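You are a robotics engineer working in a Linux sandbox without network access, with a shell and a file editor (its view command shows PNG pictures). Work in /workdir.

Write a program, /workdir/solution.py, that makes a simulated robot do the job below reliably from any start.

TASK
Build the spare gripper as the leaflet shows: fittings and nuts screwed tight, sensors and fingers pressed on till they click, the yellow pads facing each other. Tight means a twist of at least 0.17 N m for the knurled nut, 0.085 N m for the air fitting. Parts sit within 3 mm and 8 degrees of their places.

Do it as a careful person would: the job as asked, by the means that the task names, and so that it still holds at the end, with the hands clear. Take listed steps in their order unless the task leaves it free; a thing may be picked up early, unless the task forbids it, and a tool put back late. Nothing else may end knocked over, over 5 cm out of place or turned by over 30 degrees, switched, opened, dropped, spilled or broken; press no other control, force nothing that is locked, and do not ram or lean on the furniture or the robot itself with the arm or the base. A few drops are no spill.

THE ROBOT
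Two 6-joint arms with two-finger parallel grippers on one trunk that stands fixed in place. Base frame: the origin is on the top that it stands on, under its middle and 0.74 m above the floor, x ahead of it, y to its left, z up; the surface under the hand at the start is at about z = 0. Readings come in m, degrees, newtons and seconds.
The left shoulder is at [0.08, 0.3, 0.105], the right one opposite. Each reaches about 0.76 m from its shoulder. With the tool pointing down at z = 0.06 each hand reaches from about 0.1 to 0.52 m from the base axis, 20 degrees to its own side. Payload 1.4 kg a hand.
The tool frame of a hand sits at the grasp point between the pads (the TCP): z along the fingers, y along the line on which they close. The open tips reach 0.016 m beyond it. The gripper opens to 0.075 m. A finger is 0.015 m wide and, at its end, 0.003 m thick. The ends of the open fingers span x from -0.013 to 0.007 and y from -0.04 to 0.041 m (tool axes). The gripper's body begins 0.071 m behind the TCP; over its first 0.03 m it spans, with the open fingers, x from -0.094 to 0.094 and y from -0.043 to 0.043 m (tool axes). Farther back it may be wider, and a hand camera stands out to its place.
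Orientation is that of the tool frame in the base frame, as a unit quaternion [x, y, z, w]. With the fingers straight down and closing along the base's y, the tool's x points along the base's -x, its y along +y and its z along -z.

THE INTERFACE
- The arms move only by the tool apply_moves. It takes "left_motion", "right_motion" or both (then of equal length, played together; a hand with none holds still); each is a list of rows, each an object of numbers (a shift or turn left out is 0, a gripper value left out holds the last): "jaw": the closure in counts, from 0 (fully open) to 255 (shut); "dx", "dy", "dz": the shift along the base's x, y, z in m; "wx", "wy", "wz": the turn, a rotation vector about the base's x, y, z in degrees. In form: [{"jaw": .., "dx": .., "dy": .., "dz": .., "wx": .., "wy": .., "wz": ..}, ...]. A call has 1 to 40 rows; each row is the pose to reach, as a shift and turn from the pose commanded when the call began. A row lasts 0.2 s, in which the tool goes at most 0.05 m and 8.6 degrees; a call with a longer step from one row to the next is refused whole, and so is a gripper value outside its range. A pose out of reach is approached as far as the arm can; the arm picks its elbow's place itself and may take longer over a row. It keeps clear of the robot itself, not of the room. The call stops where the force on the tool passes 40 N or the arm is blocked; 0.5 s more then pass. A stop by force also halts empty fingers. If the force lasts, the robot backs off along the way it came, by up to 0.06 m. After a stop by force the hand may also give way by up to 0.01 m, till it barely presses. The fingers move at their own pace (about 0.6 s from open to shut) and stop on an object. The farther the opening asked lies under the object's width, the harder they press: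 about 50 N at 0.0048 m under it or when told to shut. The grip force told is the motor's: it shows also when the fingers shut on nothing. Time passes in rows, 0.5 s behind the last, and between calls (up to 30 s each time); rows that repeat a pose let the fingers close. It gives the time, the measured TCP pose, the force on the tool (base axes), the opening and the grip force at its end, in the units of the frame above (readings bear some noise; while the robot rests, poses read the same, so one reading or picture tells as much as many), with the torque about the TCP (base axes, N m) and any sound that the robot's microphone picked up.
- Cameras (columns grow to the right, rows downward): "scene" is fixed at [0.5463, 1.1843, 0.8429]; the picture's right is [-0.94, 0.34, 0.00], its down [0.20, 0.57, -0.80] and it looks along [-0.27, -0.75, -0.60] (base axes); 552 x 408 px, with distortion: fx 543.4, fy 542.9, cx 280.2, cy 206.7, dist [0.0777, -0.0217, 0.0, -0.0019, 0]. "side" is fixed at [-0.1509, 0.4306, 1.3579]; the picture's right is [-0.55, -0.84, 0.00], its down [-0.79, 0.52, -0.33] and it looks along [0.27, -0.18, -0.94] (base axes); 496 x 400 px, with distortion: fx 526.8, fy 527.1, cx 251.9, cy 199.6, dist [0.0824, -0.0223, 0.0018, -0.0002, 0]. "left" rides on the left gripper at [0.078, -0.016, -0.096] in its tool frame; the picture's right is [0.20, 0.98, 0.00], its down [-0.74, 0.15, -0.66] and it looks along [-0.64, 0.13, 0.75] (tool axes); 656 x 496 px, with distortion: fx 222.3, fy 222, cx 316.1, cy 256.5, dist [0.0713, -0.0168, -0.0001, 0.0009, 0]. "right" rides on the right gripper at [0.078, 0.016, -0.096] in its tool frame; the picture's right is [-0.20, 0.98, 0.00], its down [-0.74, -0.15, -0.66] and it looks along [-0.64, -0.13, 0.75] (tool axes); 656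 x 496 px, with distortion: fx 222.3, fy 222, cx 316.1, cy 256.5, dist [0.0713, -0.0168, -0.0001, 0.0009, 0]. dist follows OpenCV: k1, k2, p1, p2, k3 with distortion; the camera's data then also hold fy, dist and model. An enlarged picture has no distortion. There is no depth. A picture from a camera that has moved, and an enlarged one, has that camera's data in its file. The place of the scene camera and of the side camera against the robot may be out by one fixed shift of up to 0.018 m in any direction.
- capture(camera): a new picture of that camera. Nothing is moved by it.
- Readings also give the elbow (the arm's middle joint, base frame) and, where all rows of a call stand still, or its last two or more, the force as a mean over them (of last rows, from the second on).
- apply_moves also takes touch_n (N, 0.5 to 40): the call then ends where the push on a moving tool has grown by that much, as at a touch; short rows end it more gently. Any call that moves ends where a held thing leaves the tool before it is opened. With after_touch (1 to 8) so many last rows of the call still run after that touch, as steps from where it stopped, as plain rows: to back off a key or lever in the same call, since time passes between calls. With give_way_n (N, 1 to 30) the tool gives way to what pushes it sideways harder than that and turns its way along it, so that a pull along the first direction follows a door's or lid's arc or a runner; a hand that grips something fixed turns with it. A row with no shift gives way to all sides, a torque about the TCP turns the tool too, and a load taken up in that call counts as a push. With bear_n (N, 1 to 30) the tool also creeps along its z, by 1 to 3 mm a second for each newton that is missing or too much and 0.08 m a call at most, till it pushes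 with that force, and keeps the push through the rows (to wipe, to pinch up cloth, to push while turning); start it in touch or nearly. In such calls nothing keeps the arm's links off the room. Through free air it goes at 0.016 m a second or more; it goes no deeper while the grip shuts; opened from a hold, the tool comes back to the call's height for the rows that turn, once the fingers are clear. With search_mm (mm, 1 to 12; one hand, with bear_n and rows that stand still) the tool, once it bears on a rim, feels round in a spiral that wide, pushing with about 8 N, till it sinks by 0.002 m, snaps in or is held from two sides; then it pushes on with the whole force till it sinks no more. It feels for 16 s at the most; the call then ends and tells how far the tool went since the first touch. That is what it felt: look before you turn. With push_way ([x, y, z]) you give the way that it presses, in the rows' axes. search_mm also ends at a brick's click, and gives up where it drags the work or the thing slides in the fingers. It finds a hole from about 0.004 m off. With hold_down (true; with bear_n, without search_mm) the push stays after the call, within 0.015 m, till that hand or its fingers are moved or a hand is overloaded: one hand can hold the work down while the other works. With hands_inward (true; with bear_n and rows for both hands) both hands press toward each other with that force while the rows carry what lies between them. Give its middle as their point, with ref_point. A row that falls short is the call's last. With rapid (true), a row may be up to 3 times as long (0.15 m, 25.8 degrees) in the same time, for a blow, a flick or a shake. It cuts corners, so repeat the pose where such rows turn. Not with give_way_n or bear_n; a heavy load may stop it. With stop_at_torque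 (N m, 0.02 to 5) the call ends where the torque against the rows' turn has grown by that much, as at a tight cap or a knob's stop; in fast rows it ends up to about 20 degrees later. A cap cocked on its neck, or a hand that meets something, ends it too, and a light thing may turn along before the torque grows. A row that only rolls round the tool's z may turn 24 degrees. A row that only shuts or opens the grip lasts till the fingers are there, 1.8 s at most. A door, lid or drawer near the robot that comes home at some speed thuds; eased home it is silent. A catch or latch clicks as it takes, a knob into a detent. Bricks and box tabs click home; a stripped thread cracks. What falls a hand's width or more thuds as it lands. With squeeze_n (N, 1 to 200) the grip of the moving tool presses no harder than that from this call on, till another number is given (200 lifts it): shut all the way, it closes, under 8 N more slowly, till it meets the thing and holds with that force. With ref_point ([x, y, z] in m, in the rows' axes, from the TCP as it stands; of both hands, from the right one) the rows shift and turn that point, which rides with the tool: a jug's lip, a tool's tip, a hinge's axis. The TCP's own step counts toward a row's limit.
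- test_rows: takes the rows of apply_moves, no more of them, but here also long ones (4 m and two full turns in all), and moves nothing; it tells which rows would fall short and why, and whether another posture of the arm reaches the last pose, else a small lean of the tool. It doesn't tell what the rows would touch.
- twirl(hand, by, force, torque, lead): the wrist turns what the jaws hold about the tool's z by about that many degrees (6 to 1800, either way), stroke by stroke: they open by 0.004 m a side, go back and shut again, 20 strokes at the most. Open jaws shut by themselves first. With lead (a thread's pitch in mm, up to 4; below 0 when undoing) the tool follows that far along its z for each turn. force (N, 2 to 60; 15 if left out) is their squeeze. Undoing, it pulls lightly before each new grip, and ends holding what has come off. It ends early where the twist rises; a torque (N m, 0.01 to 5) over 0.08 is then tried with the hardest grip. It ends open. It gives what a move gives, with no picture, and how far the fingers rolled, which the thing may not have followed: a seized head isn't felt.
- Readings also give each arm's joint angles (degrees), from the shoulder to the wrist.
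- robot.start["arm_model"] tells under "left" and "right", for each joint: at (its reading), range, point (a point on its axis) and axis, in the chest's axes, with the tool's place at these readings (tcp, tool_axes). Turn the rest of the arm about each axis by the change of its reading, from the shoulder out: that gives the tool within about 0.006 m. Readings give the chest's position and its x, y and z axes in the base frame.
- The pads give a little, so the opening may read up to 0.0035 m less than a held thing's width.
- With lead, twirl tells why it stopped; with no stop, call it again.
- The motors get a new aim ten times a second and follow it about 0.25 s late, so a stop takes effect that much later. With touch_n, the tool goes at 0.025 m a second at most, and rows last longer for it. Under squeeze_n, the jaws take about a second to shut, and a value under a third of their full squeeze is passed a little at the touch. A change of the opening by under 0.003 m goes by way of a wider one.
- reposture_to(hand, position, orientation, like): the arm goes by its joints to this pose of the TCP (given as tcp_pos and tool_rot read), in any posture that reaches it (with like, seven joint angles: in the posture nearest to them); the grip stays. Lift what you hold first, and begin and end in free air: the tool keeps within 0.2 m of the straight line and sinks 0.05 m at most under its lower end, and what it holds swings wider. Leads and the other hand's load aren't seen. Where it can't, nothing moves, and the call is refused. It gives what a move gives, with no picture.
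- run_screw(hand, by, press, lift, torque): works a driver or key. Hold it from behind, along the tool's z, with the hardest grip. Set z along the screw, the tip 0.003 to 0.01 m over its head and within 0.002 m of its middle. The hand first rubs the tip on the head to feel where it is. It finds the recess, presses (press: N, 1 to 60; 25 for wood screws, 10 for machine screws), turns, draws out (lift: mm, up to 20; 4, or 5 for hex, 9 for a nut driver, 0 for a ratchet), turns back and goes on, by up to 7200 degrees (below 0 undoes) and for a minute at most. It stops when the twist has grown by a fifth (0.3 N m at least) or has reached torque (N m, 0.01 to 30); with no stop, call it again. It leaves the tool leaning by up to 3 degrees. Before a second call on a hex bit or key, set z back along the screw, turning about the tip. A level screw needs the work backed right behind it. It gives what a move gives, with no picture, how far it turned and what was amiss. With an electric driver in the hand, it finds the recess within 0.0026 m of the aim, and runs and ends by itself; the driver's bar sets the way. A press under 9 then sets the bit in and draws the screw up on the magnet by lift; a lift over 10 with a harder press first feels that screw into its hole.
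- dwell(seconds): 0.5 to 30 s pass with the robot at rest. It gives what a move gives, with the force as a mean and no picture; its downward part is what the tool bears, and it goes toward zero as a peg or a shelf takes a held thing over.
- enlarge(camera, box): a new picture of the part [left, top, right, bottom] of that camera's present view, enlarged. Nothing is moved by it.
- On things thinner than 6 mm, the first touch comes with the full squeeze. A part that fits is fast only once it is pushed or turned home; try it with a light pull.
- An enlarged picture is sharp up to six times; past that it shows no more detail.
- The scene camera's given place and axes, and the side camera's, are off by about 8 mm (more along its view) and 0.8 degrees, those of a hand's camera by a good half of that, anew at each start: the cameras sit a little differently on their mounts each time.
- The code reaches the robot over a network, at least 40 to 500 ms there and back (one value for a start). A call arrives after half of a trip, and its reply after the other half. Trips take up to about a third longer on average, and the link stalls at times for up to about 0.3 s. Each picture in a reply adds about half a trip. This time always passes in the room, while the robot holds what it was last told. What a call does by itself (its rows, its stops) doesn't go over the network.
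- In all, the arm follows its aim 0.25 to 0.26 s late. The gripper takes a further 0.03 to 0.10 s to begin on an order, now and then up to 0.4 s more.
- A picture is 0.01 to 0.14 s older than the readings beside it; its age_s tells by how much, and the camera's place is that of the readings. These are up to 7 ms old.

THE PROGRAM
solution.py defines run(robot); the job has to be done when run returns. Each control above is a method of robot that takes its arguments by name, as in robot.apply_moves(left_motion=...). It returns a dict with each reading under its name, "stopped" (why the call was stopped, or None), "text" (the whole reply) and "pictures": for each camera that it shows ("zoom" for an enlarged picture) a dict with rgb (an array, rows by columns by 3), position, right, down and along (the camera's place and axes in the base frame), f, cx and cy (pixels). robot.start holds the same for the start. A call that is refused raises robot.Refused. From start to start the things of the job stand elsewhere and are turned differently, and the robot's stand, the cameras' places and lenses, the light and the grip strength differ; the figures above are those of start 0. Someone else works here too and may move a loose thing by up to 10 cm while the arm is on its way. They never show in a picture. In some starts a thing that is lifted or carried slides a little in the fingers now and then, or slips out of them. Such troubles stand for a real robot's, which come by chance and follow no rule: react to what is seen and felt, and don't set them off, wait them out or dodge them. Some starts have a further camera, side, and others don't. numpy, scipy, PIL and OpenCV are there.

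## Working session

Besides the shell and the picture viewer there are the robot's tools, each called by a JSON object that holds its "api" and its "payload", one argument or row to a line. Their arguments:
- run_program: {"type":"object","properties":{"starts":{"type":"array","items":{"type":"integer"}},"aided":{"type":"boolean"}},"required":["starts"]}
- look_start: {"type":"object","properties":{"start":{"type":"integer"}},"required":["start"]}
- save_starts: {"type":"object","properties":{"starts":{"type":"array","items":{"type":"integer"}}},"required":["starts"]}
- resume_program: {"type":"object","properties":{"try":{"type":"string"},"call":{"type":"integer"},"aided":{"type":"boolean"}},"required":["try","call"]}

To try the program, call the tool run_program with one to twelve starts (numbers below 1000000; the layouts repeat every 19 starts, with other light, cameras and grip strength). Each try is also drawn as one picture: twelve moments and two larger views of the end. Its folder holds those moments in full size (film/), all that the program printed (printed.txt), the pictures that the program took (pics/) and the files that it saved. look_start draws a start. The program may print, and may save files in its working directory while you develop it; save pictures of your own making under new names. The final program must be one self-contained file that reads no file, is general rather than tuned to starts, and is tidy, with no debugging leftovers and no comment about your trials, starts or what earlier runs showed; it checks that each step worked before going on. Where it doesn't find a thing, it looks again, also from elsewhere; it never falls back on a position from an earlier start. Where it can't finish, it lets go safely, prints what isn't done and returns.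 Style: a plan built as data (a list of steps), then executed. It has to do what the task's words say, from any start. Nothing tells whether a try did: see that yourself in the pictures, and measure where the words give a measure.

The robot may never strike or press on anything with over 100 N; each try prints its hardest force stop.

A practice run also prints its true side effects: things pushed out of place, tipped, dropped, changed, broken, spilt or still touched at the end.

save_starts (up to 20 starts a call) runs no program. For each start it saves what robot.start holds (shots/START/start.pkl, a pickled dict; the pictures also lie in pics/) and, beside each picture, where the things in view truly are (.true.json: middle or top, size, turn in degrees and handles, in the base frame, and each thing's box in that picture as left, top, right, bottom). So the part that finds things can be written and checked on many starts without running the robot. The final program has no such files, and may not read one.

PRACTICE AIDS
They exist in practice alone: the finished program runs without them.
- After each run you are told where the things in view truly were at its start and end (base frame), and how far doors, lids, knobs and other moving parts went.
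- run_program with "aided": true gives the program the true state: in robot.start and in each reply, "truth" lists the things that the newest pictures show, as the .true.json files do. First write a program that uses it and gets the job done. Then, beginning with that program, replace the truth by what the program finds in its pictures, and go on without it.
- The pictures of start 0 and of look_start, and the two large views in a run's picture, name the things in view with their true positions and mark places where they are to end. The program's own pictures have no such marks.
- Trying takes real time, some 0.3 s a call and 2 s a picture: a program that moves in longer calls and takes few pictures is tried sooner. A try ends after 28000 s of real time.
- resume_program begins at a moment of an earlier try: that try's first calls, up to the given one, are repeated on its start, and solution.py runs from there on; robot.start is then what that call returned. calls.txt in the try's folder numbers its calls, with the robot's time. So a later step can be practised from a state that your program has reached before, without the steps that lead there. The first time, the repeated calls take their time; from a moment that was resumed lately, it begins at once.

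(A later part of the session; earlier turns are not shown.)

```bash
cd /workdir && cat kinds.py hand.py; cat t61.py; cat t60.py
```

```text
from sight import *


class Kind:
    """A kind of part: its looks, how many there are and how it may rest.

    period is the turn after which it looks the same (0: round); bases are the heights of its frame when upright;
    falls are the turns by which it can tip over.
    """

    def __init__(self, name, count, shape, coat, period, bases=(0.0,), falls=()):
        self.name, self.count, self.shape, self.period = name, count, shape, period
        self.middle = (shape.corners().min(0) + shape.corners().max(0)) / 2
        self.reach = np.linalg.norm(shape.corners() - self.middle, axis=1).max()
        self.stances = [Stance(shape, coat, pose(Z * base), period if period > 60 else 0) for base in bases]
        for fall in falls:
            tipped = pose(rot=turn(fall)) @ pose(-self.middle)
            rest = pose(-Z * carry(tipped, shape.corners())[:, 2].min()) @ tipped
            self.stances.append(Stance(shape, coat, rest, 0 if rest[2, 2] < -0.9 else 360))

    def spin(self, at, like):
        """The turn about the part's own axis that changes nothing of its looks and brings a pose nearest to another."""
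        angle = yaw_of(inv(at) @ like)
        return flat(0, 0, 0, angle - (wrap(angle, self.period) if self.period else 0))


KINDS = {kind.name: kind for kind in (
    Kind("housing", 1, housing_shape(), "grey", 360, [TOP]),
    Kind("cover", 1, cover_shape(), "orange", 180, [12.0, 0.0]),
    Kind("holder", 1, holder_shape(), "grey", 180),
    Kind("sensor", 2, sensor_shape(), "yellow", 0, falls=[90 * Y]),
    Kind("fitting", 2, fitting_shape(), "blue", 60, falls=[90 * X]),
    Kind("nut", 2, nut_shape(), "brass", 0, falls=[90 * Y, 180 * Y]),
    Kind("pinion", 1, pinion_shape(), "brass", 0, falls=[90 * Y]),
    Kind("finger", 2, finger_shape(), "black", 360, falls=[90 * Y, -90 * Y, 90 * X, -90 * X]),
    Kind("rack", 2, rack_shape(), "steel", 360, falls=[90 * X, -90 * X]),
    Kind("dowel", 2, dowel_shape(), "steel", 0, falls=[90 * Y]))}
REST = Kind("cover rest", 1, rest_shape(), "grey", 180)


class Calibration:
    """Kalman filter over both arms' errors and the places of the parts.

    For each arm: joint offsets (6), the stand's shift and lean (6), the camera's seat (6) and the tool's length.
    """
    ARM = 19

    def __init__(self):
        self.state = np.tile(np.r_[0, 0.75, 0.1, 0, 0, 0, 2, 0, -4, 0, -0.9, 0, np.zeros(6), -2.5], 2)
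        arm = np.r_[0.3, 0.35, 0.25, 2.3, 1.1, 2.5, 1.2, 2, 1.3, 0.2, 0.4, 0.2, 6, 6, 6, 0.5, 0.5, 0.5, 1.3]
        self.spread = np.diag(np.tile(arm, 2) ** 2)

    def add(self, count):
        """Room for so many more numbers; gives their indices."""
        self.state, self.spread = np.pad(self.state, (0, count)), np.pad(self.spread, (0, count))
        return np.arange(len(self.state) - count, len(self.state))

    def reset(self, indices, values, spread):
        self.state[indices] = values
        self.spread[indices, :] = self.spread[:, indices] = 0
        self.loosen(indices, spread)

    def loosen(self, indices, spread):
        self.spread[indices, indices] += np.asarray(spread, float) ** 2

    def update(self, misfit, noise, indices, gate=np.inf):
        """Takes in a measurement unless it is too surprising; misfit(state) is how far a state is from explaining it."""
        state, nudges = self.state, 0.01 * np.eye(len(self.state))[indices]
        slopes = np.zeros((len(noise), len(state)))
        for _ in range(2):
            base = misfit(state)
            slopes[:, indices] = np.array([misfit(state + step) - base for step in nudges]).T / 0.01
            news = base + slopes @ (self.state - state)
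            total = slopes @ self.spread @ slopes.T + noise
            gain = self.spread @ slopes.T @ np.linalg.inv(total)
            state = self.state - gain @ news
        if news @ np.linalg.solve(total, news) > gate:
            return False
        self.state, self.spread = state, self.spread - gain @ total @ gain.T
        return True


class Part:
    """One part. While it rests on the table, its place and turn are in the calibration."""

    def __init__(self, kind, calibration, worth=1.0):
        self.kind, self.calibration, self.worth = kind, calibration, worth
        self.slot, self.stance = calibration.add(3), None

    @property
    def shape(self):
        return self.kind.shape

    def put(self, at, stance, spread=(40, 40, 20)):
        place = at @ inv(stance.rest)
        self.stance = stance
        self.calibration.reset(self.slot, (place[0, 3], place[1, 3], yaw_of(place)), spread)

    def pose(self, state):
        x, y, yaw = state[self.slot]
        return flat(x, y, 0, yaw) @ self.stance.rest

    @property
    def at(self):
        return self.pose(self.calibration.state)

    @property
    def middle(self):
        return carry(self.at, self.kind.middle)

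    def learn(self, sighting, gate=30):
        """Takes a sighting of this part into the calibration; tells whether it fitted in."""
        view = sighting.view.hand.place(sighting.view)
        seen = view.pose @ sighting.relative
        relative = sighting.relative @ self.kind.spin(seen, self.at)
        ray, large = seen[:3, 3] - view.pose[:3, 3], self.stance.size > 100
        noise = 9 * sighting.noise + np.diag([0.6, 0.6, 0.45] + ([0.25, 0.25, 0.2] if large else [9, 9, 1])) ** 2
        noise[:3, :3] += np.outer(ray, ray) * (0.002 if large else 0.025) ** 2
        fitted = self.calibration.update(
            lambda state: gap(view.corrector(state) @ view.hand.mount(state) @ relative, self.pose(state)),
            noise, np.r_[view.hand.share, self.slot], gate)
        view.hand.place(view)
        return fitted


def neighbours(kind, at, parts):
    """The other parts near a part at a pose, as screens that may hide something of it."""
    return [(part.shape, part.at, 0.5) for part in parts
            if 0 < np.linalg.norm(part.middle - carry(at, kind.middle)) < part.kind.reach + kind.reach + 30]


class Candidate:
    """A guess at a resting part, judged in every view that shows it."""

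    def __init__(self, kind, stance, at, views, others):
        self.kind, self.stance, self.at, self.screens = kind, stance, at, neighbours(kind, at, others)
        shown = [(view, *likeness(view, kind.shape, at, self.screens)) for view in views
                 if view.inside(view.project(self.middle), -40) and 0 < view.scale(self.middle) / view.focal[0] * 520 > 1]
        self.views = [view for view, _, seen in shown if seen > 0.3]
        self.worth = self.mean([(view, like, seen) for view, like, seen in shown if seen > 0.3])

    @property
    def middle(self):
        return carry(self.at, self.kind.middle)

    def mean(self, scores):
        """The mean of the views' scores; a view counts by its size, and for less if it disagrees."""
        weights = [seen ** 2 * min(view.scale(self.middle), 2.0) * (0.5 + score) for view, score, seen in scores]
        return (np.dot(weights, [score for _, score, _ in scores]) + 0.06) / (sum(weights) + 0.2)

    def judge(self, slack=1.0):
        """Fits the edges in each view; slack widens the play that the cameras' poses are given."""
        tilt = slack * 0.5 if self.stance.upright else 4.0
        spread, self.sightings = (4 * slack, 4 * slack, 1.5 * slack, tilt, tilt, 10), []
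        merit, step = lambda sighting: sighting.worth * sighting.seen, self.stance.step
        first = [seek(view, self.kind.shape, self.at, spread, 2 * step + 4, self.screens) for view in self.views]
        self.at = max(first, key=merit).at
        for own in first:
            shared = Sighting(own.view, self.kind.shape, self.at, spread, step, self.screens)
            near = np.abs(gap(own.at @ self.kind.spin(own.at, self.at), self.at)).max() < 7
            self.sightings.append(max(own, shared, key=merit) if near else shared)
        self.sightings.sort(key=merit, reverse=True)
        self.worth = self.mean([(s.view, s.worth, s.seen) for s in self.sightings])
        return self

    def clashes(self, part):
        return part.kind is not REST and min(part.shape.distance(carry(inv(part.at), self.middle[None]))[0],
                                             self.kind.shape.distance(carry(inv(self.at), part.middle[None]))[0]) < 3


def spot(kind, stances, views, area, others, most, slack=1.0):
    """The likeliest candidates for a kind of part where none of the other parts is, the best first."""
    spots = []
    for stance in stances:
        for score, poses in stance.sweep(views, area, others, 4 * kind.count + 12 * (stance.size < 15)):
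            guesses = sorted((Candidate(kind, stance, at, views, others) for at in poses), key=lambda c: -c.worth)
            if guesses[0].worth > 0.2 and not any(map(guesses[0].clashes, others)):
                spots.append((score + guesses[0].worth, [c for c in guesses[:2] if c.views and c.worth > 0.8 * guesses[0].worth]))
    spots.sort(key=lambda pair: -pair[0])
    return sorted((c.judge(slack) for _, guesses in spots[:most] for c in guesses), key=lambda c: -c.worth)
from kinds import *
from arm import *

OPEN = 75.0
WIDE = (108, 0, 548, 333)  # the part of a hand camera's picture that overlooks the table
CAMERA = {side: pose((78, -16 * k, -96.2), squared(np.array(
    [[0.203 * k, -0.7386, -0.6428], [0.9792, 0.1536 * k, 0.1324 * k], [0.001 * k, -0.6563, 0.7545]])))
    for side, k in (("left", 1), ("right", -1))}


class Trouble(Exception):
    """A step that didn't work."""


class Hopeless(Trouble):
    """Trouble against which no further try helps."""


class Blocked(Trouble):
    """An arm can't go the way that was chosen."""


class Lost(Trouble):
    """A part isn't where it was."""

    def __init__(self, part):
        super().__init__(f"the {part.kind.name} isn't where it was")
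        self.part, self.place = part, part.middle


class Dropped(Trouble):
    """A part has left the fingers."""

    def __init__(self, part, place):
        super().__init__(f"the {part.kind.name} has left the fingers")
        self.part, self.place = part, place


class Hand:
    """One arm with its gripper and camera. Poses are true ones (mm) unless they are called read."""

    def __init__(self, robot, side, calibration):
        self.robot, self.side, self.calibration = robot, side, calibration
        self.sign = 1 if side == "left" else -1
        self.share = np.arange(Calibration.ARM) + (0 if side == "left" else Calibration.ARM)
        self.heard, self.hold = "", None
        self.take(robot.start)
        self.chain = Chain(robot.start["arm_model"][side], np.array(robot.start["chest position"]), self.read)
        self.home = self.chain.slopes(upright(self.chain.foot + (339, 0, 112), 0))[:3, 3:]
        self.lens, self.seat = View(robot.start["pictures"][side]), CAMERA[side]
        self.aim, self.table = self.read, None
        self.parking = upright((225, 320 * self.sign, 165), 5 * self.sign, 5)

    def take(self, reply):
        value = lambda name: np.array(reply[f"{self.side}_{name}"], float)
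        self.read = pose(value("tcp_pos") * 1000, Rotation.from_quat(value("tool_rot")).as_matrix())
        self.force, self.torque = value("wrist_force"), value("torque")
        self.width, self.squeeze = float(value("grip_width")) * 1000, float(value("gripper_force"))
        self.stopped, self.short = reply["stopped"], "out of reach" in reply["text"]
        self.reply = reply  # debug
        self.listen(reply)

    def listen(self, reply):
        self.heard += "".join(line for line in reply["text"].splitlines() if line.startswith("heard"))

    @property
    def load(self):
        """Points of the held part, as balls in the tool's frame."""
        return self.hold.balls if self.hold else np.zeros((0, 4))

    def stand(self, errors):
        foot = pose(self.chain.foot)
        return nudge(foot, errors[6:12] - np.r_[self.home @ errors[3:6], 0, 0, 0]) @ inv(foot)

    def corrector(self, read):
        """A function that gives the true tool pose for a state of the calibration."""
        slopes = self.chain.slopes(read)

        def true_tool(state):
            errors = state[self.share]
            return self.stand(errors) @ nudge(read, slopes @ errors[:6]) @ pose(Z * errors[18])
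        return true_tool

    def margin(self, tools):
        errors = self.calibration.state[self.share]
        return self.chain.margin(inv(self.stand(errors)) @ tools @ pose(-Z * errors[18]), errors[:6])

    def lifted(self, tool, by):
        """The pose so much higher, leaning outwards as far as the arm needs to get there."""
        across = self.chain.posture(tool)[2][1]
        tools = np.array([nudge(tool, np.r_[Z * by, -lean * across]) for lean in range(0, 46, 3)])
        return tools[np.argmax(np.minimum(self.margin(tools), 2))]

    def true(self, read):
        return self.corrector(read)(self.calibration.state)

    def reading(self, goal):
        """The read pose at which the tool truly is at goal."""
        read = goal
        for _ in range(3):
            read = nudge(read, gap(goal, self.true(read)))
        return read

    @property
    def tool(self):
        return self.true(self.read)

    def mount(self, state=None):
        return nudge(self.seat, (self.calibration.state if state is None else state)[self.share][12:18])

    def play(self, reads, opening=None, **options):
        """Goes through read poses, in rows and calls no longer than the robot takes."""
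        path, longest = [self.aim], np.array([48, 8.3]) * (3 if options.get("rapid") else 1)
        for read in reads:
            start, step = path[-1], gap(read, path[-1])
            count = int((np.linalg.norm(step.reshape(2, 3), axis=1) / longest).max()) + 1
            path += [nudge(start, step * (i + 1) / count) for i in range(count)]
        jaw = {} if opening is None else {"jaw": int(round(255 * (1 - np.clip(opening / OPEN, 0, 1))))}
        for first in range(1, len(path), 40):
            steps = [gap(read, path[first - 1]) / (1000, 1000, 1000, 1, 1, 1) for read in path[first:first + 40]]
            rows = [dict(zip(("dx", "dy", "dz", "wx", "wy", "wz"), map(float, step)), **jaw) for step in steps]
            try:
                self.take(self.robot.apply_moves(**{f"{self.side}_motion": rows}, **options))
            except self.robot.Refused as refusal:
                raise Blocked(f"a move was refused: {refusal}") from refusal
            self.aim = self.read if self.stopped or self.short or "bear_n" in options else path[first + len(rows) - 1]
            if self.stopped or self.short: say("STOP", self.side, extra(self.reply)[:200])
            if opening:
                self.hold = None
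            if self.hold and self.width < self.hold.grip.width - 6.5:
                part, self.hold = self.hold.part, None
                raise Dropped(part, self.tool[:3, 3])
            if self.stopped:
                return

    def shift(self, step, pace=25.0, rest=0, **options):
        """Moves the commanded pose by a step (mm, degrees) along a straight line."""
        step = np.r_[step, np.zeros(6 - len(step))]
        count = int(max(np.linalg.norm(step[:3]) / pace, np.linalg.norm(step[3:]) / 8) + 0.999) or 1
        self.play([nudge(self.aim, step * min(i + 1, count) / count) for i in range(count + rest)], **options)

    def line(self, goal, **options):
        self.shift(gap(self.reading(goal), self.aim), **options)

    def allow(self, share):
        """Takes a share of the tool's present lag behind its command as lasting, so that later moves make up for it."""
        self.aim = nudge(self.aim, share * gap(self.read, self.aim))

    def settle(self, goal, within=0.6, tries=5, point=np.zeros(3), tilt=0.5):
        """Corrects the command till a point of the tool has got to where goal puts it, in spite of the friction."""
        for left in range(tries, -1, -1):
            error = gap(goal @ pose(point), self.tool @ pose(point))
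            if not left or np.linalg.norm(error * (1, 1, 0.4, tilt, tilt, tilt)) < within:
                break
            self.shift(0.8 * gap(goal, self.tool))
        if np.abs(error * (1, 1, 0.6, 0.6, 0.6, 0.6)).max() > 6:
            raise Blocked(f"the {self.side} hand doesn't get to its place")
        self.allow(0.5)
        return error

    def dipped(self, tool, depth):
        """A pose lowered by the shoulder alone."""
        way = self.chain.slopes(tool)[:, 1]
        return nudge(tool, way * depth / -way[2])

    def dip(self, depth, pace=3.0, **options):
        """Lowers the tool by the shoulder alone: the other joints stick, so it keeps to its line."""
        count = int(abs(depth) / pace + 0.999)
        self.play([self.dipped(self.aim, depth * min(i + 1, count) / count) for i in range(count + 1)], **options)

    def swing(self, stations, **options):
        """Goes through read poses along the arm's natural way."""
        self.allow(0.2)
        reads = [self.aim]
        for station in stations:
            reads += self.chain.sweep(reads[-1], station) + [station]
        self.play(reads[1:], **options)
        if self.stopped:
            raise Blocked(f"the {self.side} arm was stopped on its way: {self.stopped}")

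    def grip(self, opening, **options):
        self.play([self.aim], opening=opening, **options)

    def look(self, point=None, size=None, box=WIDE):
        """An enlarged picture, of size mm around a point if one is given, with the camera's true pose."""
        if point is not None:
            self.lens.pose = self.tool @ self.mount()
            half = np.clip(size / 2 * self.lens.scale(np.asarray(point)), 41.5, 247) * np.array([1.31, 1])
            middle = np.clip(self.lens.project(point), half, self.lens.rgb.shape[1::-1] - half)
            box = np.r_[middle - half, middle + half]
        reply = self.robot.enlarge(camera=self.side, box=[int(v) for v in box])
        self.listen(reply)
        view = View(reply["pictures"]["zoom"])
        view.corrector = self.corrector(view.pose @ inv(self.seat))
        view.hand, view.width = self, self.width
        return self.place(view)

    def place(self, view):
        """Gives a view the camera's pose as it is known now."""
        view.tool = view.corrector(self.calibration.state)
        view.pose = view.tool @ self.mount()
        view.screens = [(claw_shape(round(view.width)), view.tool, 0.6)]
        return view

    def find_camera(self):
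        """Learns where the camera sits from the fingers that it sees."""
        for opening in (OPEN, 20.0):
            self.grip(opening)
            view = self.look(carry(self.tool, (0, 0, -8)), 45 + opening * 0.55)
            view.pose, claws = self.mount(), claw_shape(opening)
            starts = [pose(view.pose[:3, :3] @ (a, b, 0)) for a in range(-12, 13, 3) for b in range(-12, 13, 3)]
            blur = view.scale(np.zeros(3)) * 1.5
            starts.sort(key=lambda at: -Edges(view, claws, at, 2 * blur, blur=2.0).support(at, blur).mean())
            at, match, certainty = max((fit(view, claws, at, (8, 8, 8, 0.3, 0.3, 0.3), 3) for at in starts[:5]),
                                       key=lambda result: result[1])
            note("claws", view, claws, at, match)
            if match > 0.5:
                noise = np.linalg.inv(certainty) * 4 + np.diag([0.25, 0.25, 0.25, 0.3, 0.3, 0.3]) ** 2
                self.calibration.update(lambda state: gap(view.pose @ inv(self.mount(state)), at), noise, self.share)
        self.grip(OPEN)
from t60 import *
def feats(v,K,at,scr):
    sc=v.scale(at[:3,3]); blur=2.0 if sc>3 else 1.0; w=max(1.5,0.4*sc)
    e=Edges(v,K.shape,at,3*w,v.screens+scr,blur); sup=e.support(at,w) if len(e.points) else []
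    if len(sup)<10: print("few",K.name); return [0]*5
    ang=np.degrees(np.arctan2(e.normals[:,1],e.normals[:,0])); 
    sect=[]
    for a in range(0,180,15):
        k=np.abs(wrap(ang-a,180))<30; sect.append((sup[k].sum()+1.0)/(k.sum()+2.0))
    c=e.pixels-e.pixels.mean(0); ang=np.degrees(np.arctan2(c[:,1],c[:,0])); s2=[]
    for a in range(0,360,30):
        k=np.abs(wrap(ang-a))<60; s2.append((sup[k].sum()+1.0)/(k.sum()+2.0))
    own=silhouette(v,K.shape,at); rim=grown(own,6*sc)&~grown(own,2*sc)&v.paints.free
    for o,wh,_ in scr: rim&=~grown(silhouette(v,o,wh),2*sc)
    bare=(v.paints.share('bare')[rim].sum()+10)/(rim.sum()+20)
    return [sup.mean(),min(sect),min(s2),bare,likeness(v,K.shape,at,scr)[0]]
R=[]
for f,v,K,d,scr,pos,dist in data('029'): R.append((pos,K.name+str(d['stance']),f[14:23],feats(v,K,d['at'],scr)))
pickle.dump(R,open('v/feat.pk','wb'))
for name in sorted({r[1] for r in R}):
    for pos in (0,1):
        F=np.array([r[3] for r in R if r[1]==name and r[0]==pos])
        if len(F):
            P=np.c_[F,F[:,0]*F[:,3]**.5,(F[:,2]*F[:,3])**.5,(F[:,2]*F[:,3]*F[:,4])**(1/3)]
            print(name,'POS min' if pos else 'neg max',len(F),P.min(0) if pos else P.max(0),'med',np.median(P,0)[-3:])
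from off import *
import show
class H_: pass
def data(run):
    for f in sorted(glob.glob(f'runs/{run}_start*/n*_inspect.pkl')):
        v=show.loadn(f); w=View.__new__(View); w.__dict__=v.__dict__; d=v.d; w.hand=H_(); w.hand.table=d['table']; w.screens=[(claw_shape(round(v.width)),v.tool,0.6)]
        K=KINDS[d['kind']]; scr=[(KINDS[k[0]].shape if k else REST.shape,a,0.5) for k,a in d['screens']]
        T=[t for t in d['truth'] if NAMES.get(t['name'])==K.name]; mid=carry(d['guess'],K.middle)
        dist,t=min(((np.linalg.norm(np.multiply(t['centre'],1000)[:2]-mid[:2]),t) for t in T),key=lambda x:x[0]) if T else (999,None)
        pos=dist<12 and (t['tilt']>45)==(not K.stances[d['stance']].upright)
        yield f,w,K,d,scr,pos,dist
if __name__=='__main__':
  ims=[]
  for f,v,K,d,scr,pos,dist in data('029'):
    s=Sighting(v,K.shape,d['at'],(4,4,2,1,1,10),1.0,scr)
    im=show.flip(show.draw(v,[(K.shape,d['at'])],v.screens,gamma=0.7)); h,w=im.shape[:2]; im=cv2.resize(im[:,max((w-h)//2,0):(w+h)//2],(130,130),interpolation=cv2.INTER_AREA)
    cv2.putText(im,f"{K.name[:3]}{d['stance']} {100*d['worth']:.0f}>{100*s.match:.0f},{100*s.worth:.0f}",(2,12),0,0.42,(0,255,0) if pos else (0,0,255),1); ims.append((pos,K.name,im))
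  ims.sort(key=lambda x:x[:2]); print(len(ims),sum(x[0] for x in ims)); show.mont([x[2] for x in ims if not x[0] or x[1]=='dowel'],11,scale=1)
```

```bash
cd /workdir && cat room.py route.py
```

```text
from hand import *

MAST = mast_shape()


@lru_cache
def gripper_balls(sign, opening):
    """Balls (x, y, z, radius) that fill a gripper with its camera, in the tool's frame."""
    balls = [(88, -16 * sign, -108, 24), (50, -8 * sign, -118, 20), (-44, 0, -128, 40)]
    balls += [(x, y, -82, 22) for x in (-70, -42, -14) for y in (-30, 0, 30)]
    for k in (1, -1):
        balls += [(x, k * (opening / 2 + 12), -64, 12) for x in np.linspace(-76, -5, 6)]
        for z in (14, 10, 5, 0, -6, -13, -21, -30, -42):
            radius, back = np.interp(z, (-52, -13.5, 15.5), (11.8, 3.7, 1.5)), np.interp(z, (-52, 0, 15.5), (-62, -15, -4))
            count = int((6.5 - back) / (2 * radius + 2)) + 1
            balls += [(x, k * (opening / 2 + radius), z, radius) for x in np.linspace(back + radius, 6.5 - radius, count)]
    return np.array(balls, float)


def placed(tools, balls):
    centres = balls[:, :3] @ tools[:, :3, :3].transpose(0, 2, 1) + tools[:, None, :3, 3]
    return np.concatenate([centres, 0 * centres[..., :1] + balls[:, 3:]], -1)


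def arm_balls(hand, tools):
    """For each tool pose, the balls of the foot and upper arm, and those of the forearm and wrist."""
    _, points, axes = hand.chain.posture(tools)

    def row(a, b, radii):
        shares = np.linspace(0, 1, len(radii))
        return np.stack([np.c_[a + (b - a) * share, np.full(len(a), r)] for share, r in zip(shares, radii)], 1)
    foot, shoulder, elbow, knuckle, wrist, _ = points.transpose(1, 0, 2)
    return (np.hstack([row(foot + 20 * Z, shoulder, (50, 50, 64)), row(shoulder, elbow, [33] * 7)]),
            np.hstack([row(elbow, knuckle, [33] * 7), row(wrist, wrist + 55 * axes[:, 4], (40, 40))]))


def between(these, those):
    """The least gap between two sets of balls."""
    apart = np.linalg.norm(these[..., :, None, :3] - those[..., None, :, :3], axis=-1)
    return (apart - these[..., :, None, 3] - those[..., None, :, 3]).min((-2, -1))


class Clutter:
    """How high the unknown things stand: all room is taken but that through which bare table was seen.

    What isn't a wall is taken to slope back from its foot, as the leaflet does.
    """
    CELL, CORNER, SIZE = 5.0, np.array([-150, -750]), (180, 300)
    LEVELS = (0, 15, 30, 45, 65, 90, 120, 150, 180, 220, 260, 300, 600)

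    def __init__(self):
        self.cells = np.dstack([*(np.indices(self.SIZE) * self.CELL + self.CORNER[:, None, None]), np.zeros(self.SIZE)])
        self.heights, self.spaces = np.full(self.SIZE, 600.0), None

    def carve(self, views, parts):
        """Frees the room that these views show to be empty but for the known parts."""
        strange, masked = np.zeros((2, *self.SIZE), bool)
        for view in views:
            known = grown(sum(silhouette(view, part.shape, part.at) for part in parts), 9)
            other = cv2.blur(view.paints.share("bare"), (5, 5)) < 0.5
            bare = view.paints.free & ~grown(other, 4)
            marks = np.dstack([bare, view.paints.free & other & ~known, known]).astype(np.float32)
            for level in self.LEVELS[:-3]:
                points = self.cells + Z * level
                seen = sample(marks, view.project(points), cv2.BORDER_CONSTANT) > 0.5
                seen &= ((points - view.pose[:3, 3]) @ view.pose[:3, 2:3] > 40) & (level < view.pose[2, 3] - 30)
                self.heights[seen[..., 0] & (self.heights > level)] = level
                if not level:
                    strange, masked = strange | seen[..., 1], masked | seen[..., 2]
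        self.heights[masked & ~strange] = 0
        for part in parts:
            self.heights[self.under(part)] = 0
        if self.spaces is None:
            self.heights[~strange & (self.cells[..., 0] < 430) & (np.abs(self.cells[..., 1]) < 430)] = 0
        heights = cv2.morphologyEx(self.heights, cv2.MORPH_OPEN, np.ones((2, 2)))
        wall = cv2.erode(np.uint8(heights > 300), np.ones((self.SIZE[0] * 2 // 3, 1)), borderValue=0).any(0)
        heights[self.cells[..., 0] < 110] = 0
        slope = 1.73 * self.CELL * cv2.distanceTransform(np.uint8(heights > 0), cv2.DIST_L2, 5)
        heights = np.where(wall, 600, np.minimum(heights, 20 + slope))
        self.spaces = [(cv2.distanceTransform(np.uint8(heights <= level), cv2.DIST_L2, 5) - 0.5) * self.CELL
                       for level in self.LEVELS[:-1]]

    def under(self, part):
        outline = cv2.convexHull(carry(part.at, part.shape.corners())[:, :2].astype(np.float32))
        corners = self.cell(outline[:, 0])[:, ::-1].astype(np.int32)
        return grown(cv2.fillConvexPoly(np.zeros(self.SIZE, np.uint8), corners, 1), 2)

    def cell(self, points):
        return np.clip(((points[..., :2] - self.CORNER) / self.CELL).round().astype(int), 0, np.subtract(self.SIZE, 1))

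    def distance(self, points):
        rows, columns = np.moveaxis(self.cell(points), -1, 0)
        return np.min([np.hypot(space[rows, columns].clip(0), (points[..., 2] - top).clip(0))
                       for space, top in zip(self.spaces, self.LEVELS[1:])], 0)


class Room:
    """What stands on the table, and the arms' ways among it."""

    def __init__(self, robot):
        self.calibration = Calibration()
        self.hands = [Hand(robot, side, self.calibration) for side in ("left", "right")]
        self.parts, self.clutter = [], Clutter()
        self.intent, self.shunned = None, []  # the hand and tool pose last aimed at, and those at which work went wrong

    def all(self, name):
        return [part for part in self.parts if part.kind.name == name]

    @property
    def housing(self):
        return self.all("housing")[0]

    def other(self, hand):
        return self.hands[self.hands[0] is hand]

    def aversion(self, hand, tools):
        """The cost of trying again what has gone wrong before."""
        return sum(15 * near(tools, tool, 30, 20) + 5 * near(tools, tool, 30, 179) for whose, tool in self.shunned if whose is hand)

    def distance(self, points, skip=None):
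        """How far points are from all things but one part; beyond 80 mm it isn't exact."""
        result, near = self.clutter.distance(points), np.linalg.norm(points[..., :2], axis=-1) < 130
        result[near] = np.minimum(result[near], MAST.distance(points[near]))
        for part in self.parts:
            near = np.linalg.norm(points - part.middle, axis=-1) < part.kind.reach + 80
            if part is not skip and near.any():
                result[near] = np.minimum(result[near], part.shape.distance(carry(inv(part.at), points[near])))
        return result

    def clearance(self, hand, tools, opening, skip=None, parked=True):
        """For each tool pose, the gap between the arm with its load and all things, and its height over the table.

        The other arm counts as parked, or else where it is.
        """
        gripper, (base, forearm) = gripper_balls(hand.sign, round(opening)), arm_balls(hand, tools)
        body = placed(tools, gripper[:12])
        balls = np.hstack([placed(tools, np.r_[gripper, hand.load]), forearm])
        other = self.other(hand)
        beside = (other.parking if parked else other.tool)[None]
        rest = np.hstack([*arm_balls(other, beside), placed(beside, gripper_balls(other.sign, OPEN)[:18])])
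        gaps = [(self.distance(balls[..., :3], skip) - balls[..., 3]).min(1),
                between(np.hstack([body, forearm]), rest) - 10, between(balls[:, :len(gripper):2], base)]
        return np.min(gaps, 0), (balls[..., 2] - balls[..., 3]).min(1)

    def travel(self, hand, goal, opening=None):
        """Takes the tool to a pose by a way that keeps clear of everything."""
        ways = []
        for stations in self.ways(hand, goal):
            tools = np.array(sum((hand.chain.sweep(a, b, 0.4) for a, b in zip([hand.tool] + stations, stations)), [hand.tool]))
            clear = np.minimum(*self.clearance(hand, tools, max(hand.width, opening or 0), parked=False))
            away = [clear[end] - 2 + 0.3 * np.linalg.norm(tools[:, :3, 3] - tools[end, :3, 3], axis=1) for end in (0, -1)]
            spare = (clear - np.minimum(np.minimum(*away), 16)).min() - 50 * (hand.margin(tools[1:]).min() < -2)
            ways.append((np.nan_to_num(spare, nan=-99), stations))
            if spare >= 0:
                break
        spare, stations = max(ways, key=lambda way: way[0])
        say("travel", hand.side, len(ways), round(spare, 1), goal[:3, 3])
        if spare < -14:
            raise Blocked(f"there is no clear way for the {hand.side} arm")
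        self.calibration.loosen(hand.share[:6], 0.08)
        fresh = [b for a, b in zip([hand.tool] + stations, stations) if np.abs(gap(a, b)).max() > 0.1]
        hand.swing([hand.reading(station) for station in fresh or [goal]], opening=opening)

    @staticmethod
    def ways(hand, goal):
        """Lists of stations to a goal, the plainest first; a long way leads over the loose parts."""
        ends = np.array([hand.chain.polar(hand.tool), hand.chain.polar(goal)])
        far = np.linalg.norm(gap(goal, hand.tool)[:2]) > 70
        drawn_in, round_about = ends.copy(), np.array([ends[0], ends.mean(0), ends[1]])
        drawn_in[:, 1], round_about[1, 1] = ends[:, 1].clip(0, 330), ends[:, 1].max()
        for height in (0, 60, 85, 100, 120, 145, 170, 200)[2 * far:]:
            for polars in (ends, drawn_in, round_about):
                yield [hand.lifted(hand.chain.tool(polar), max(height - polar[2], 0)) for polar in polars] + [goal]

    def park(self, hand):
        if np.abs(gap(hand.parking, hand.tool)).max() > 30:
            self.travel(hand, hand.parking)

    def approach(self, hand, tool, rise, opening=None):
        """Takes a hand to so much above a pose, with the other one out of its way."""
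        self.intent = hand, tool
        self.park(self.other(hand))
        self.travel(hand, hand.lifted(tool, rise), opening)
from find import *

LEANS = np.array([0, 7, -7, 15, -15, 25, -25, 35, -35, 45, -45, 90, -90])
TIPS = np.array([(4, 0, 15.5, 1), (-4, 0, 15.5, 1), (6.5, 0, 12.8, 1)])  # corners of the fingertips in the tool's frame
RELAY = 25.0  # the cost of setting a part down on the way


class Grip:
    """How a kind of part is held: the point between the pads, its width there and the yaws that suit it."""

    def __init__(self, point, width, yaws=range(0, 360, 15), alike=True):
        self.point, self.width, self.alike, self.opening = point, width, alike, min(width + 16, OPEN)
        self.yaws = np.array(yaws)
        self.tools = np.array([[upright(point, yaw, lean) @ pose(-10 * Z) for yaw in yaws] for lean in LEANS])

    def on(self, at):
        """The tool poses on a part at a pose, raised a little where the fingertips would touch the table."""
        tools = at @ self.tools
        tools[..., 2, 3] += (1.5 - (tools[..., 2, :] @ TIPS.T).min(-1)).clip(0, 4)
        return tools

    def merged(self, costs):
        """Costs by hand, lean and yaw, without the yaw where the part is alike at all of them."""
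        return costs.min(-1, keepdims=True) if self.alike else costs


GRIPS = {"fitting": Grip((0, 0, 19), 18), "pinion": Grip((0, 0, 20), 13.8), "dowel": Grip((0, 0, 24), 10),
         "nut": Grip((0, 0, 14), 24), "sensor": Grip((0, 0, 28), 16), "cover": Grip((0, 0, 7), 56, (0, 180)),
         "rack": Grip((-26, 0, 30), 9, (0, 90, 180, 270), alike=False),
         "finger": Grip((0, 7.85, 30), 21.5, (0, 180), alike=False)}


def grasp_costs(room, kind, at, rise, opening, skip=None, leans=90):
    """By hand, lean and yaw: how awkward it is to hold a part at a pose and to lift it straight up by rise."""
    tools = GRIPS[kind.name].on(at)
    costs = np.full((2,) + tools.shape[:2], np.inf)
    for hand, cost in zip(room.hands, costs):
        margin = np.minimum(hand.margin(tools), hand.margin(pose(Z * rise) @ tools))
        slant = np.degrees(np.arccos(-tools[..., 2, 2].clip(-1, 1)))
        fair = (margin > 0.5) & (slant < 50) & (np.abs(LEANS)[:, None] <= leans) & (np.abs(tools[..., 2, 1]) < 0.3)
        if fair.any():
            clear, height = room.clearance(hand, tools[fair], opening, skip)
            bearing, roll = hand.chain.posture(tools[fair])[0][:, (0, 5)].T
            cost[fair] = (0.25 * slant[fair] + 20 * np.abs(tools[fair][:, 2, 1]) + 0.1 * (-hand.sign * bearing - 60).clip(0)
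                          + 0.3 * (10 - margin[fair]).clip(0) + 0.01 * np.abs(roll) + (np.abs(roll) - 105).clip(0)
                          + 0.06 * (14 - clear).clip(0) ** 2 + np.where(clear < 0, 40, 0)
                          + np.where((clear < -12) | (height < 0), np.inf, 0))
        cost += room.aversion(hand, tools)
    return costs


def site_costs(room, step):
    """The same for a part on its way into the assembly; a screw wants room to be turned clockwise."""
    kind = KINDS[step.kind]
    costs = grasp_costs(room, kind, room.housing.at @ step.site, step.entry + 4, GRIPS[kind.name].width + step.play,
                        leans=0 if step.thread else 25)
    if step.thread:
        free = np.cumprod([np.roll(costs < 40, i, -1) for i in range(1, 9)], 0).sum(0)
        costs = costs + 1.5 * (8 - free) + np.where(free < 2, 30, 0)
    return costs


def free_rests(room, part):
    """Poses in which the part could be set down: open spots for either hand and for both, at several turns."""
    spots = np.mgrid[130:400:15, -360:361:15, 10:11].reshape(3, -1).T.astype(float)
    space = room.distance(spots, part) - part.kind.reach
    merit = np.minimum(space, 55) - 0.05 * np.abs(spots[:, 0] - 250) - 100 * (space < 6)
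    chosen = []
    for lane in (-220, -60, 60, 220):
        best = np.argmax(merit - 0.12 * np.abs(spots[:, 1] - lane))
        chosen += [spots[best]] * int(space[best] > 6)
        merit[np.linalg.norm(spots - spots[best], axis=1) < 60] -= 30
    stances = [min((s for s in part.kind.stances if s.upright), key=lambda s: s.rest[2, 3])] + ([] if part.stance.upright else
                                        [s for s in part.kind.stances if abs(s.rest[2, 2]) < 0.5])
    return [(flat(x, y, 0, yaw) @ pose(-carry(stance.rest, part.kind.middle) * (1, 1, 0)) @ stance.rest, stance)
            for x, y, _ in chosen for stance in stances
            for yaw in range(0, part.kind.period or 360, 45) if not (yaw and stance.upright and part.kind.period < 90)]


Route = namedtuple("Route", "cost hand grasp goal stance")


def plan_route(room, part, step):
    route = best_route(room, part, step)
    if np.isinf(route.cost):
        raise Lost(part)
    return route


def best_route(room, part, step):
    """The next carry that brings a part nearer to its site.

    It gives the hand, the tool's pose on the part, and the part's goal: on the table in a stance, else in the housing.
    """
    grip = GRIPS[part.kind.name]
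    here = grasp_costs(room, part.kind, part.at, 10, grip.opening, part)
    for hand, cost in zip(room.hands, here):
        cost -= 5 * near(grip.on(part.at), hand.tool, 70, 9)
    if part.stance.upright and part.kind.period:
        here[..., grip.yaws % min(part.kind.period, 90) > 0] = np.inf
    ends = [(step.site, None, site_costs(room, step))]
    onward = np.array([0.0])
    if (grip.merged(here) + grip.merged(ends[0][2])).min() > RELAY:
        ends += [(at, stance, grasp_costs(room, part.kind, at, 10, grip.opening, part)) for at, stance in free_rests(room, part)]
        onward = np.r_[0, np.full(len(ends) - 1, np.inf)]
    costs = np.array([grip.merged(cost) for _, _, cost in ends])
    for _ in range(3):
        held = (costs + onward[:, None, None, None]).min(0)
        onward[1:] = RELAY + (costs[1:] + held).min((1, 2, 3))
    totals = costs + onward[:, None, None, None] + grip.merged(here)
    end, side, lean, yaw = np.unravel_index(totals.argmin(), totals.shape)
    goal, stance, there = ends[end]
    first, last = (here[side, lean].argmin(), there[side, lean].argmin()) if grip.alike else (yaw, yaw)
    return Route(totals.min(), room.hands[side], inv(part.at) @ grip.on(part.at)[lean, first],
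                 goal @ grip.tools[lean, last] @ inv(grip.tools[lean, first]), stance)
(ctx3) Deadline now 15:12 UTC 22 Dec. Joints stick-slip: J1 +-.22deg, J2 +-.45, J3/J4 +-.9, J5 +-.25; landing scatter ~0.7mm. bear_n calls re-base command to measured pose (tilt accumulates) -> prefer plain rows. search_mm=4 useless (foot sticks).
Fitting in 009 was just on the rim (1.5-2mm off: vision bias along line of sight from model scale). TOP=38.
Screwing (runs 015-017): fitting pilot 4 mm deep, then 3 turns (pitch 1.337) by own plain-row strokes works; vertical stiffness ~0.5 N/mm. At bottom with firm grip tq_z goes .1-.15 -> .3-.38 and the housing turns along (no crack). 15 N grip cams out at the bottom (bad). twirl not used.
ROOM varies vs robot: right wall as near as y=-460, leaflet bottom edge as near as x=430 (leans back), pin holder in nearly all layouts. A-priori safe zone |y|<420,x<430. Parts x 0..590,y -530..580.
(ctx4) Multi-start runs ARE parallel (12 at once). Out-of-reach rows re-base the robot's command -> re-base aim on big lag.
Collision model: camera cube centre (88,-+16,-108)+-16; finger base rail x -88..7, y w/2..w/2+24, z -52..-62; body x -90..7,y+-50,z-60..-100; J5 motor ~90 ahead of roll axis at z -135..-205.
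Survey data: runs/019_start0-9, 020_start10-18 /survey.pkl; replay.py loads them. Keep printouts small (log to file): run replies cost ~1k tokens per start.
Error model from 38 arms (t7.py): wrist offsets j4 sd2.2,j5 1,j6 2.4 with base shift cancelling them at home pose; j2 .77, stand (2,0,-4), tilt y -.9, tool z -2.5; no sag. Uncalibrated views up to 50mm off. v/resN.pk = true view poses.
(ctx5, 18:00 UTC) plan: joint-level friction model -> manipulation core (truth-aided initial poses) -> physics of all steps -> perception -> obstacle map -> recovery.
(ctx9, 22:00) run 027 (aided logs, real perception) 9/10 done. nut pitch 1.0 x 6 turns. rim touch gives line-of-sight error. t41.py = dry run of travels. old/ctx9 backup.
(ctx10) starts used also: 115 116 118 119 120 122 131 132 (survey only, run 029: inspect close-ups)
```

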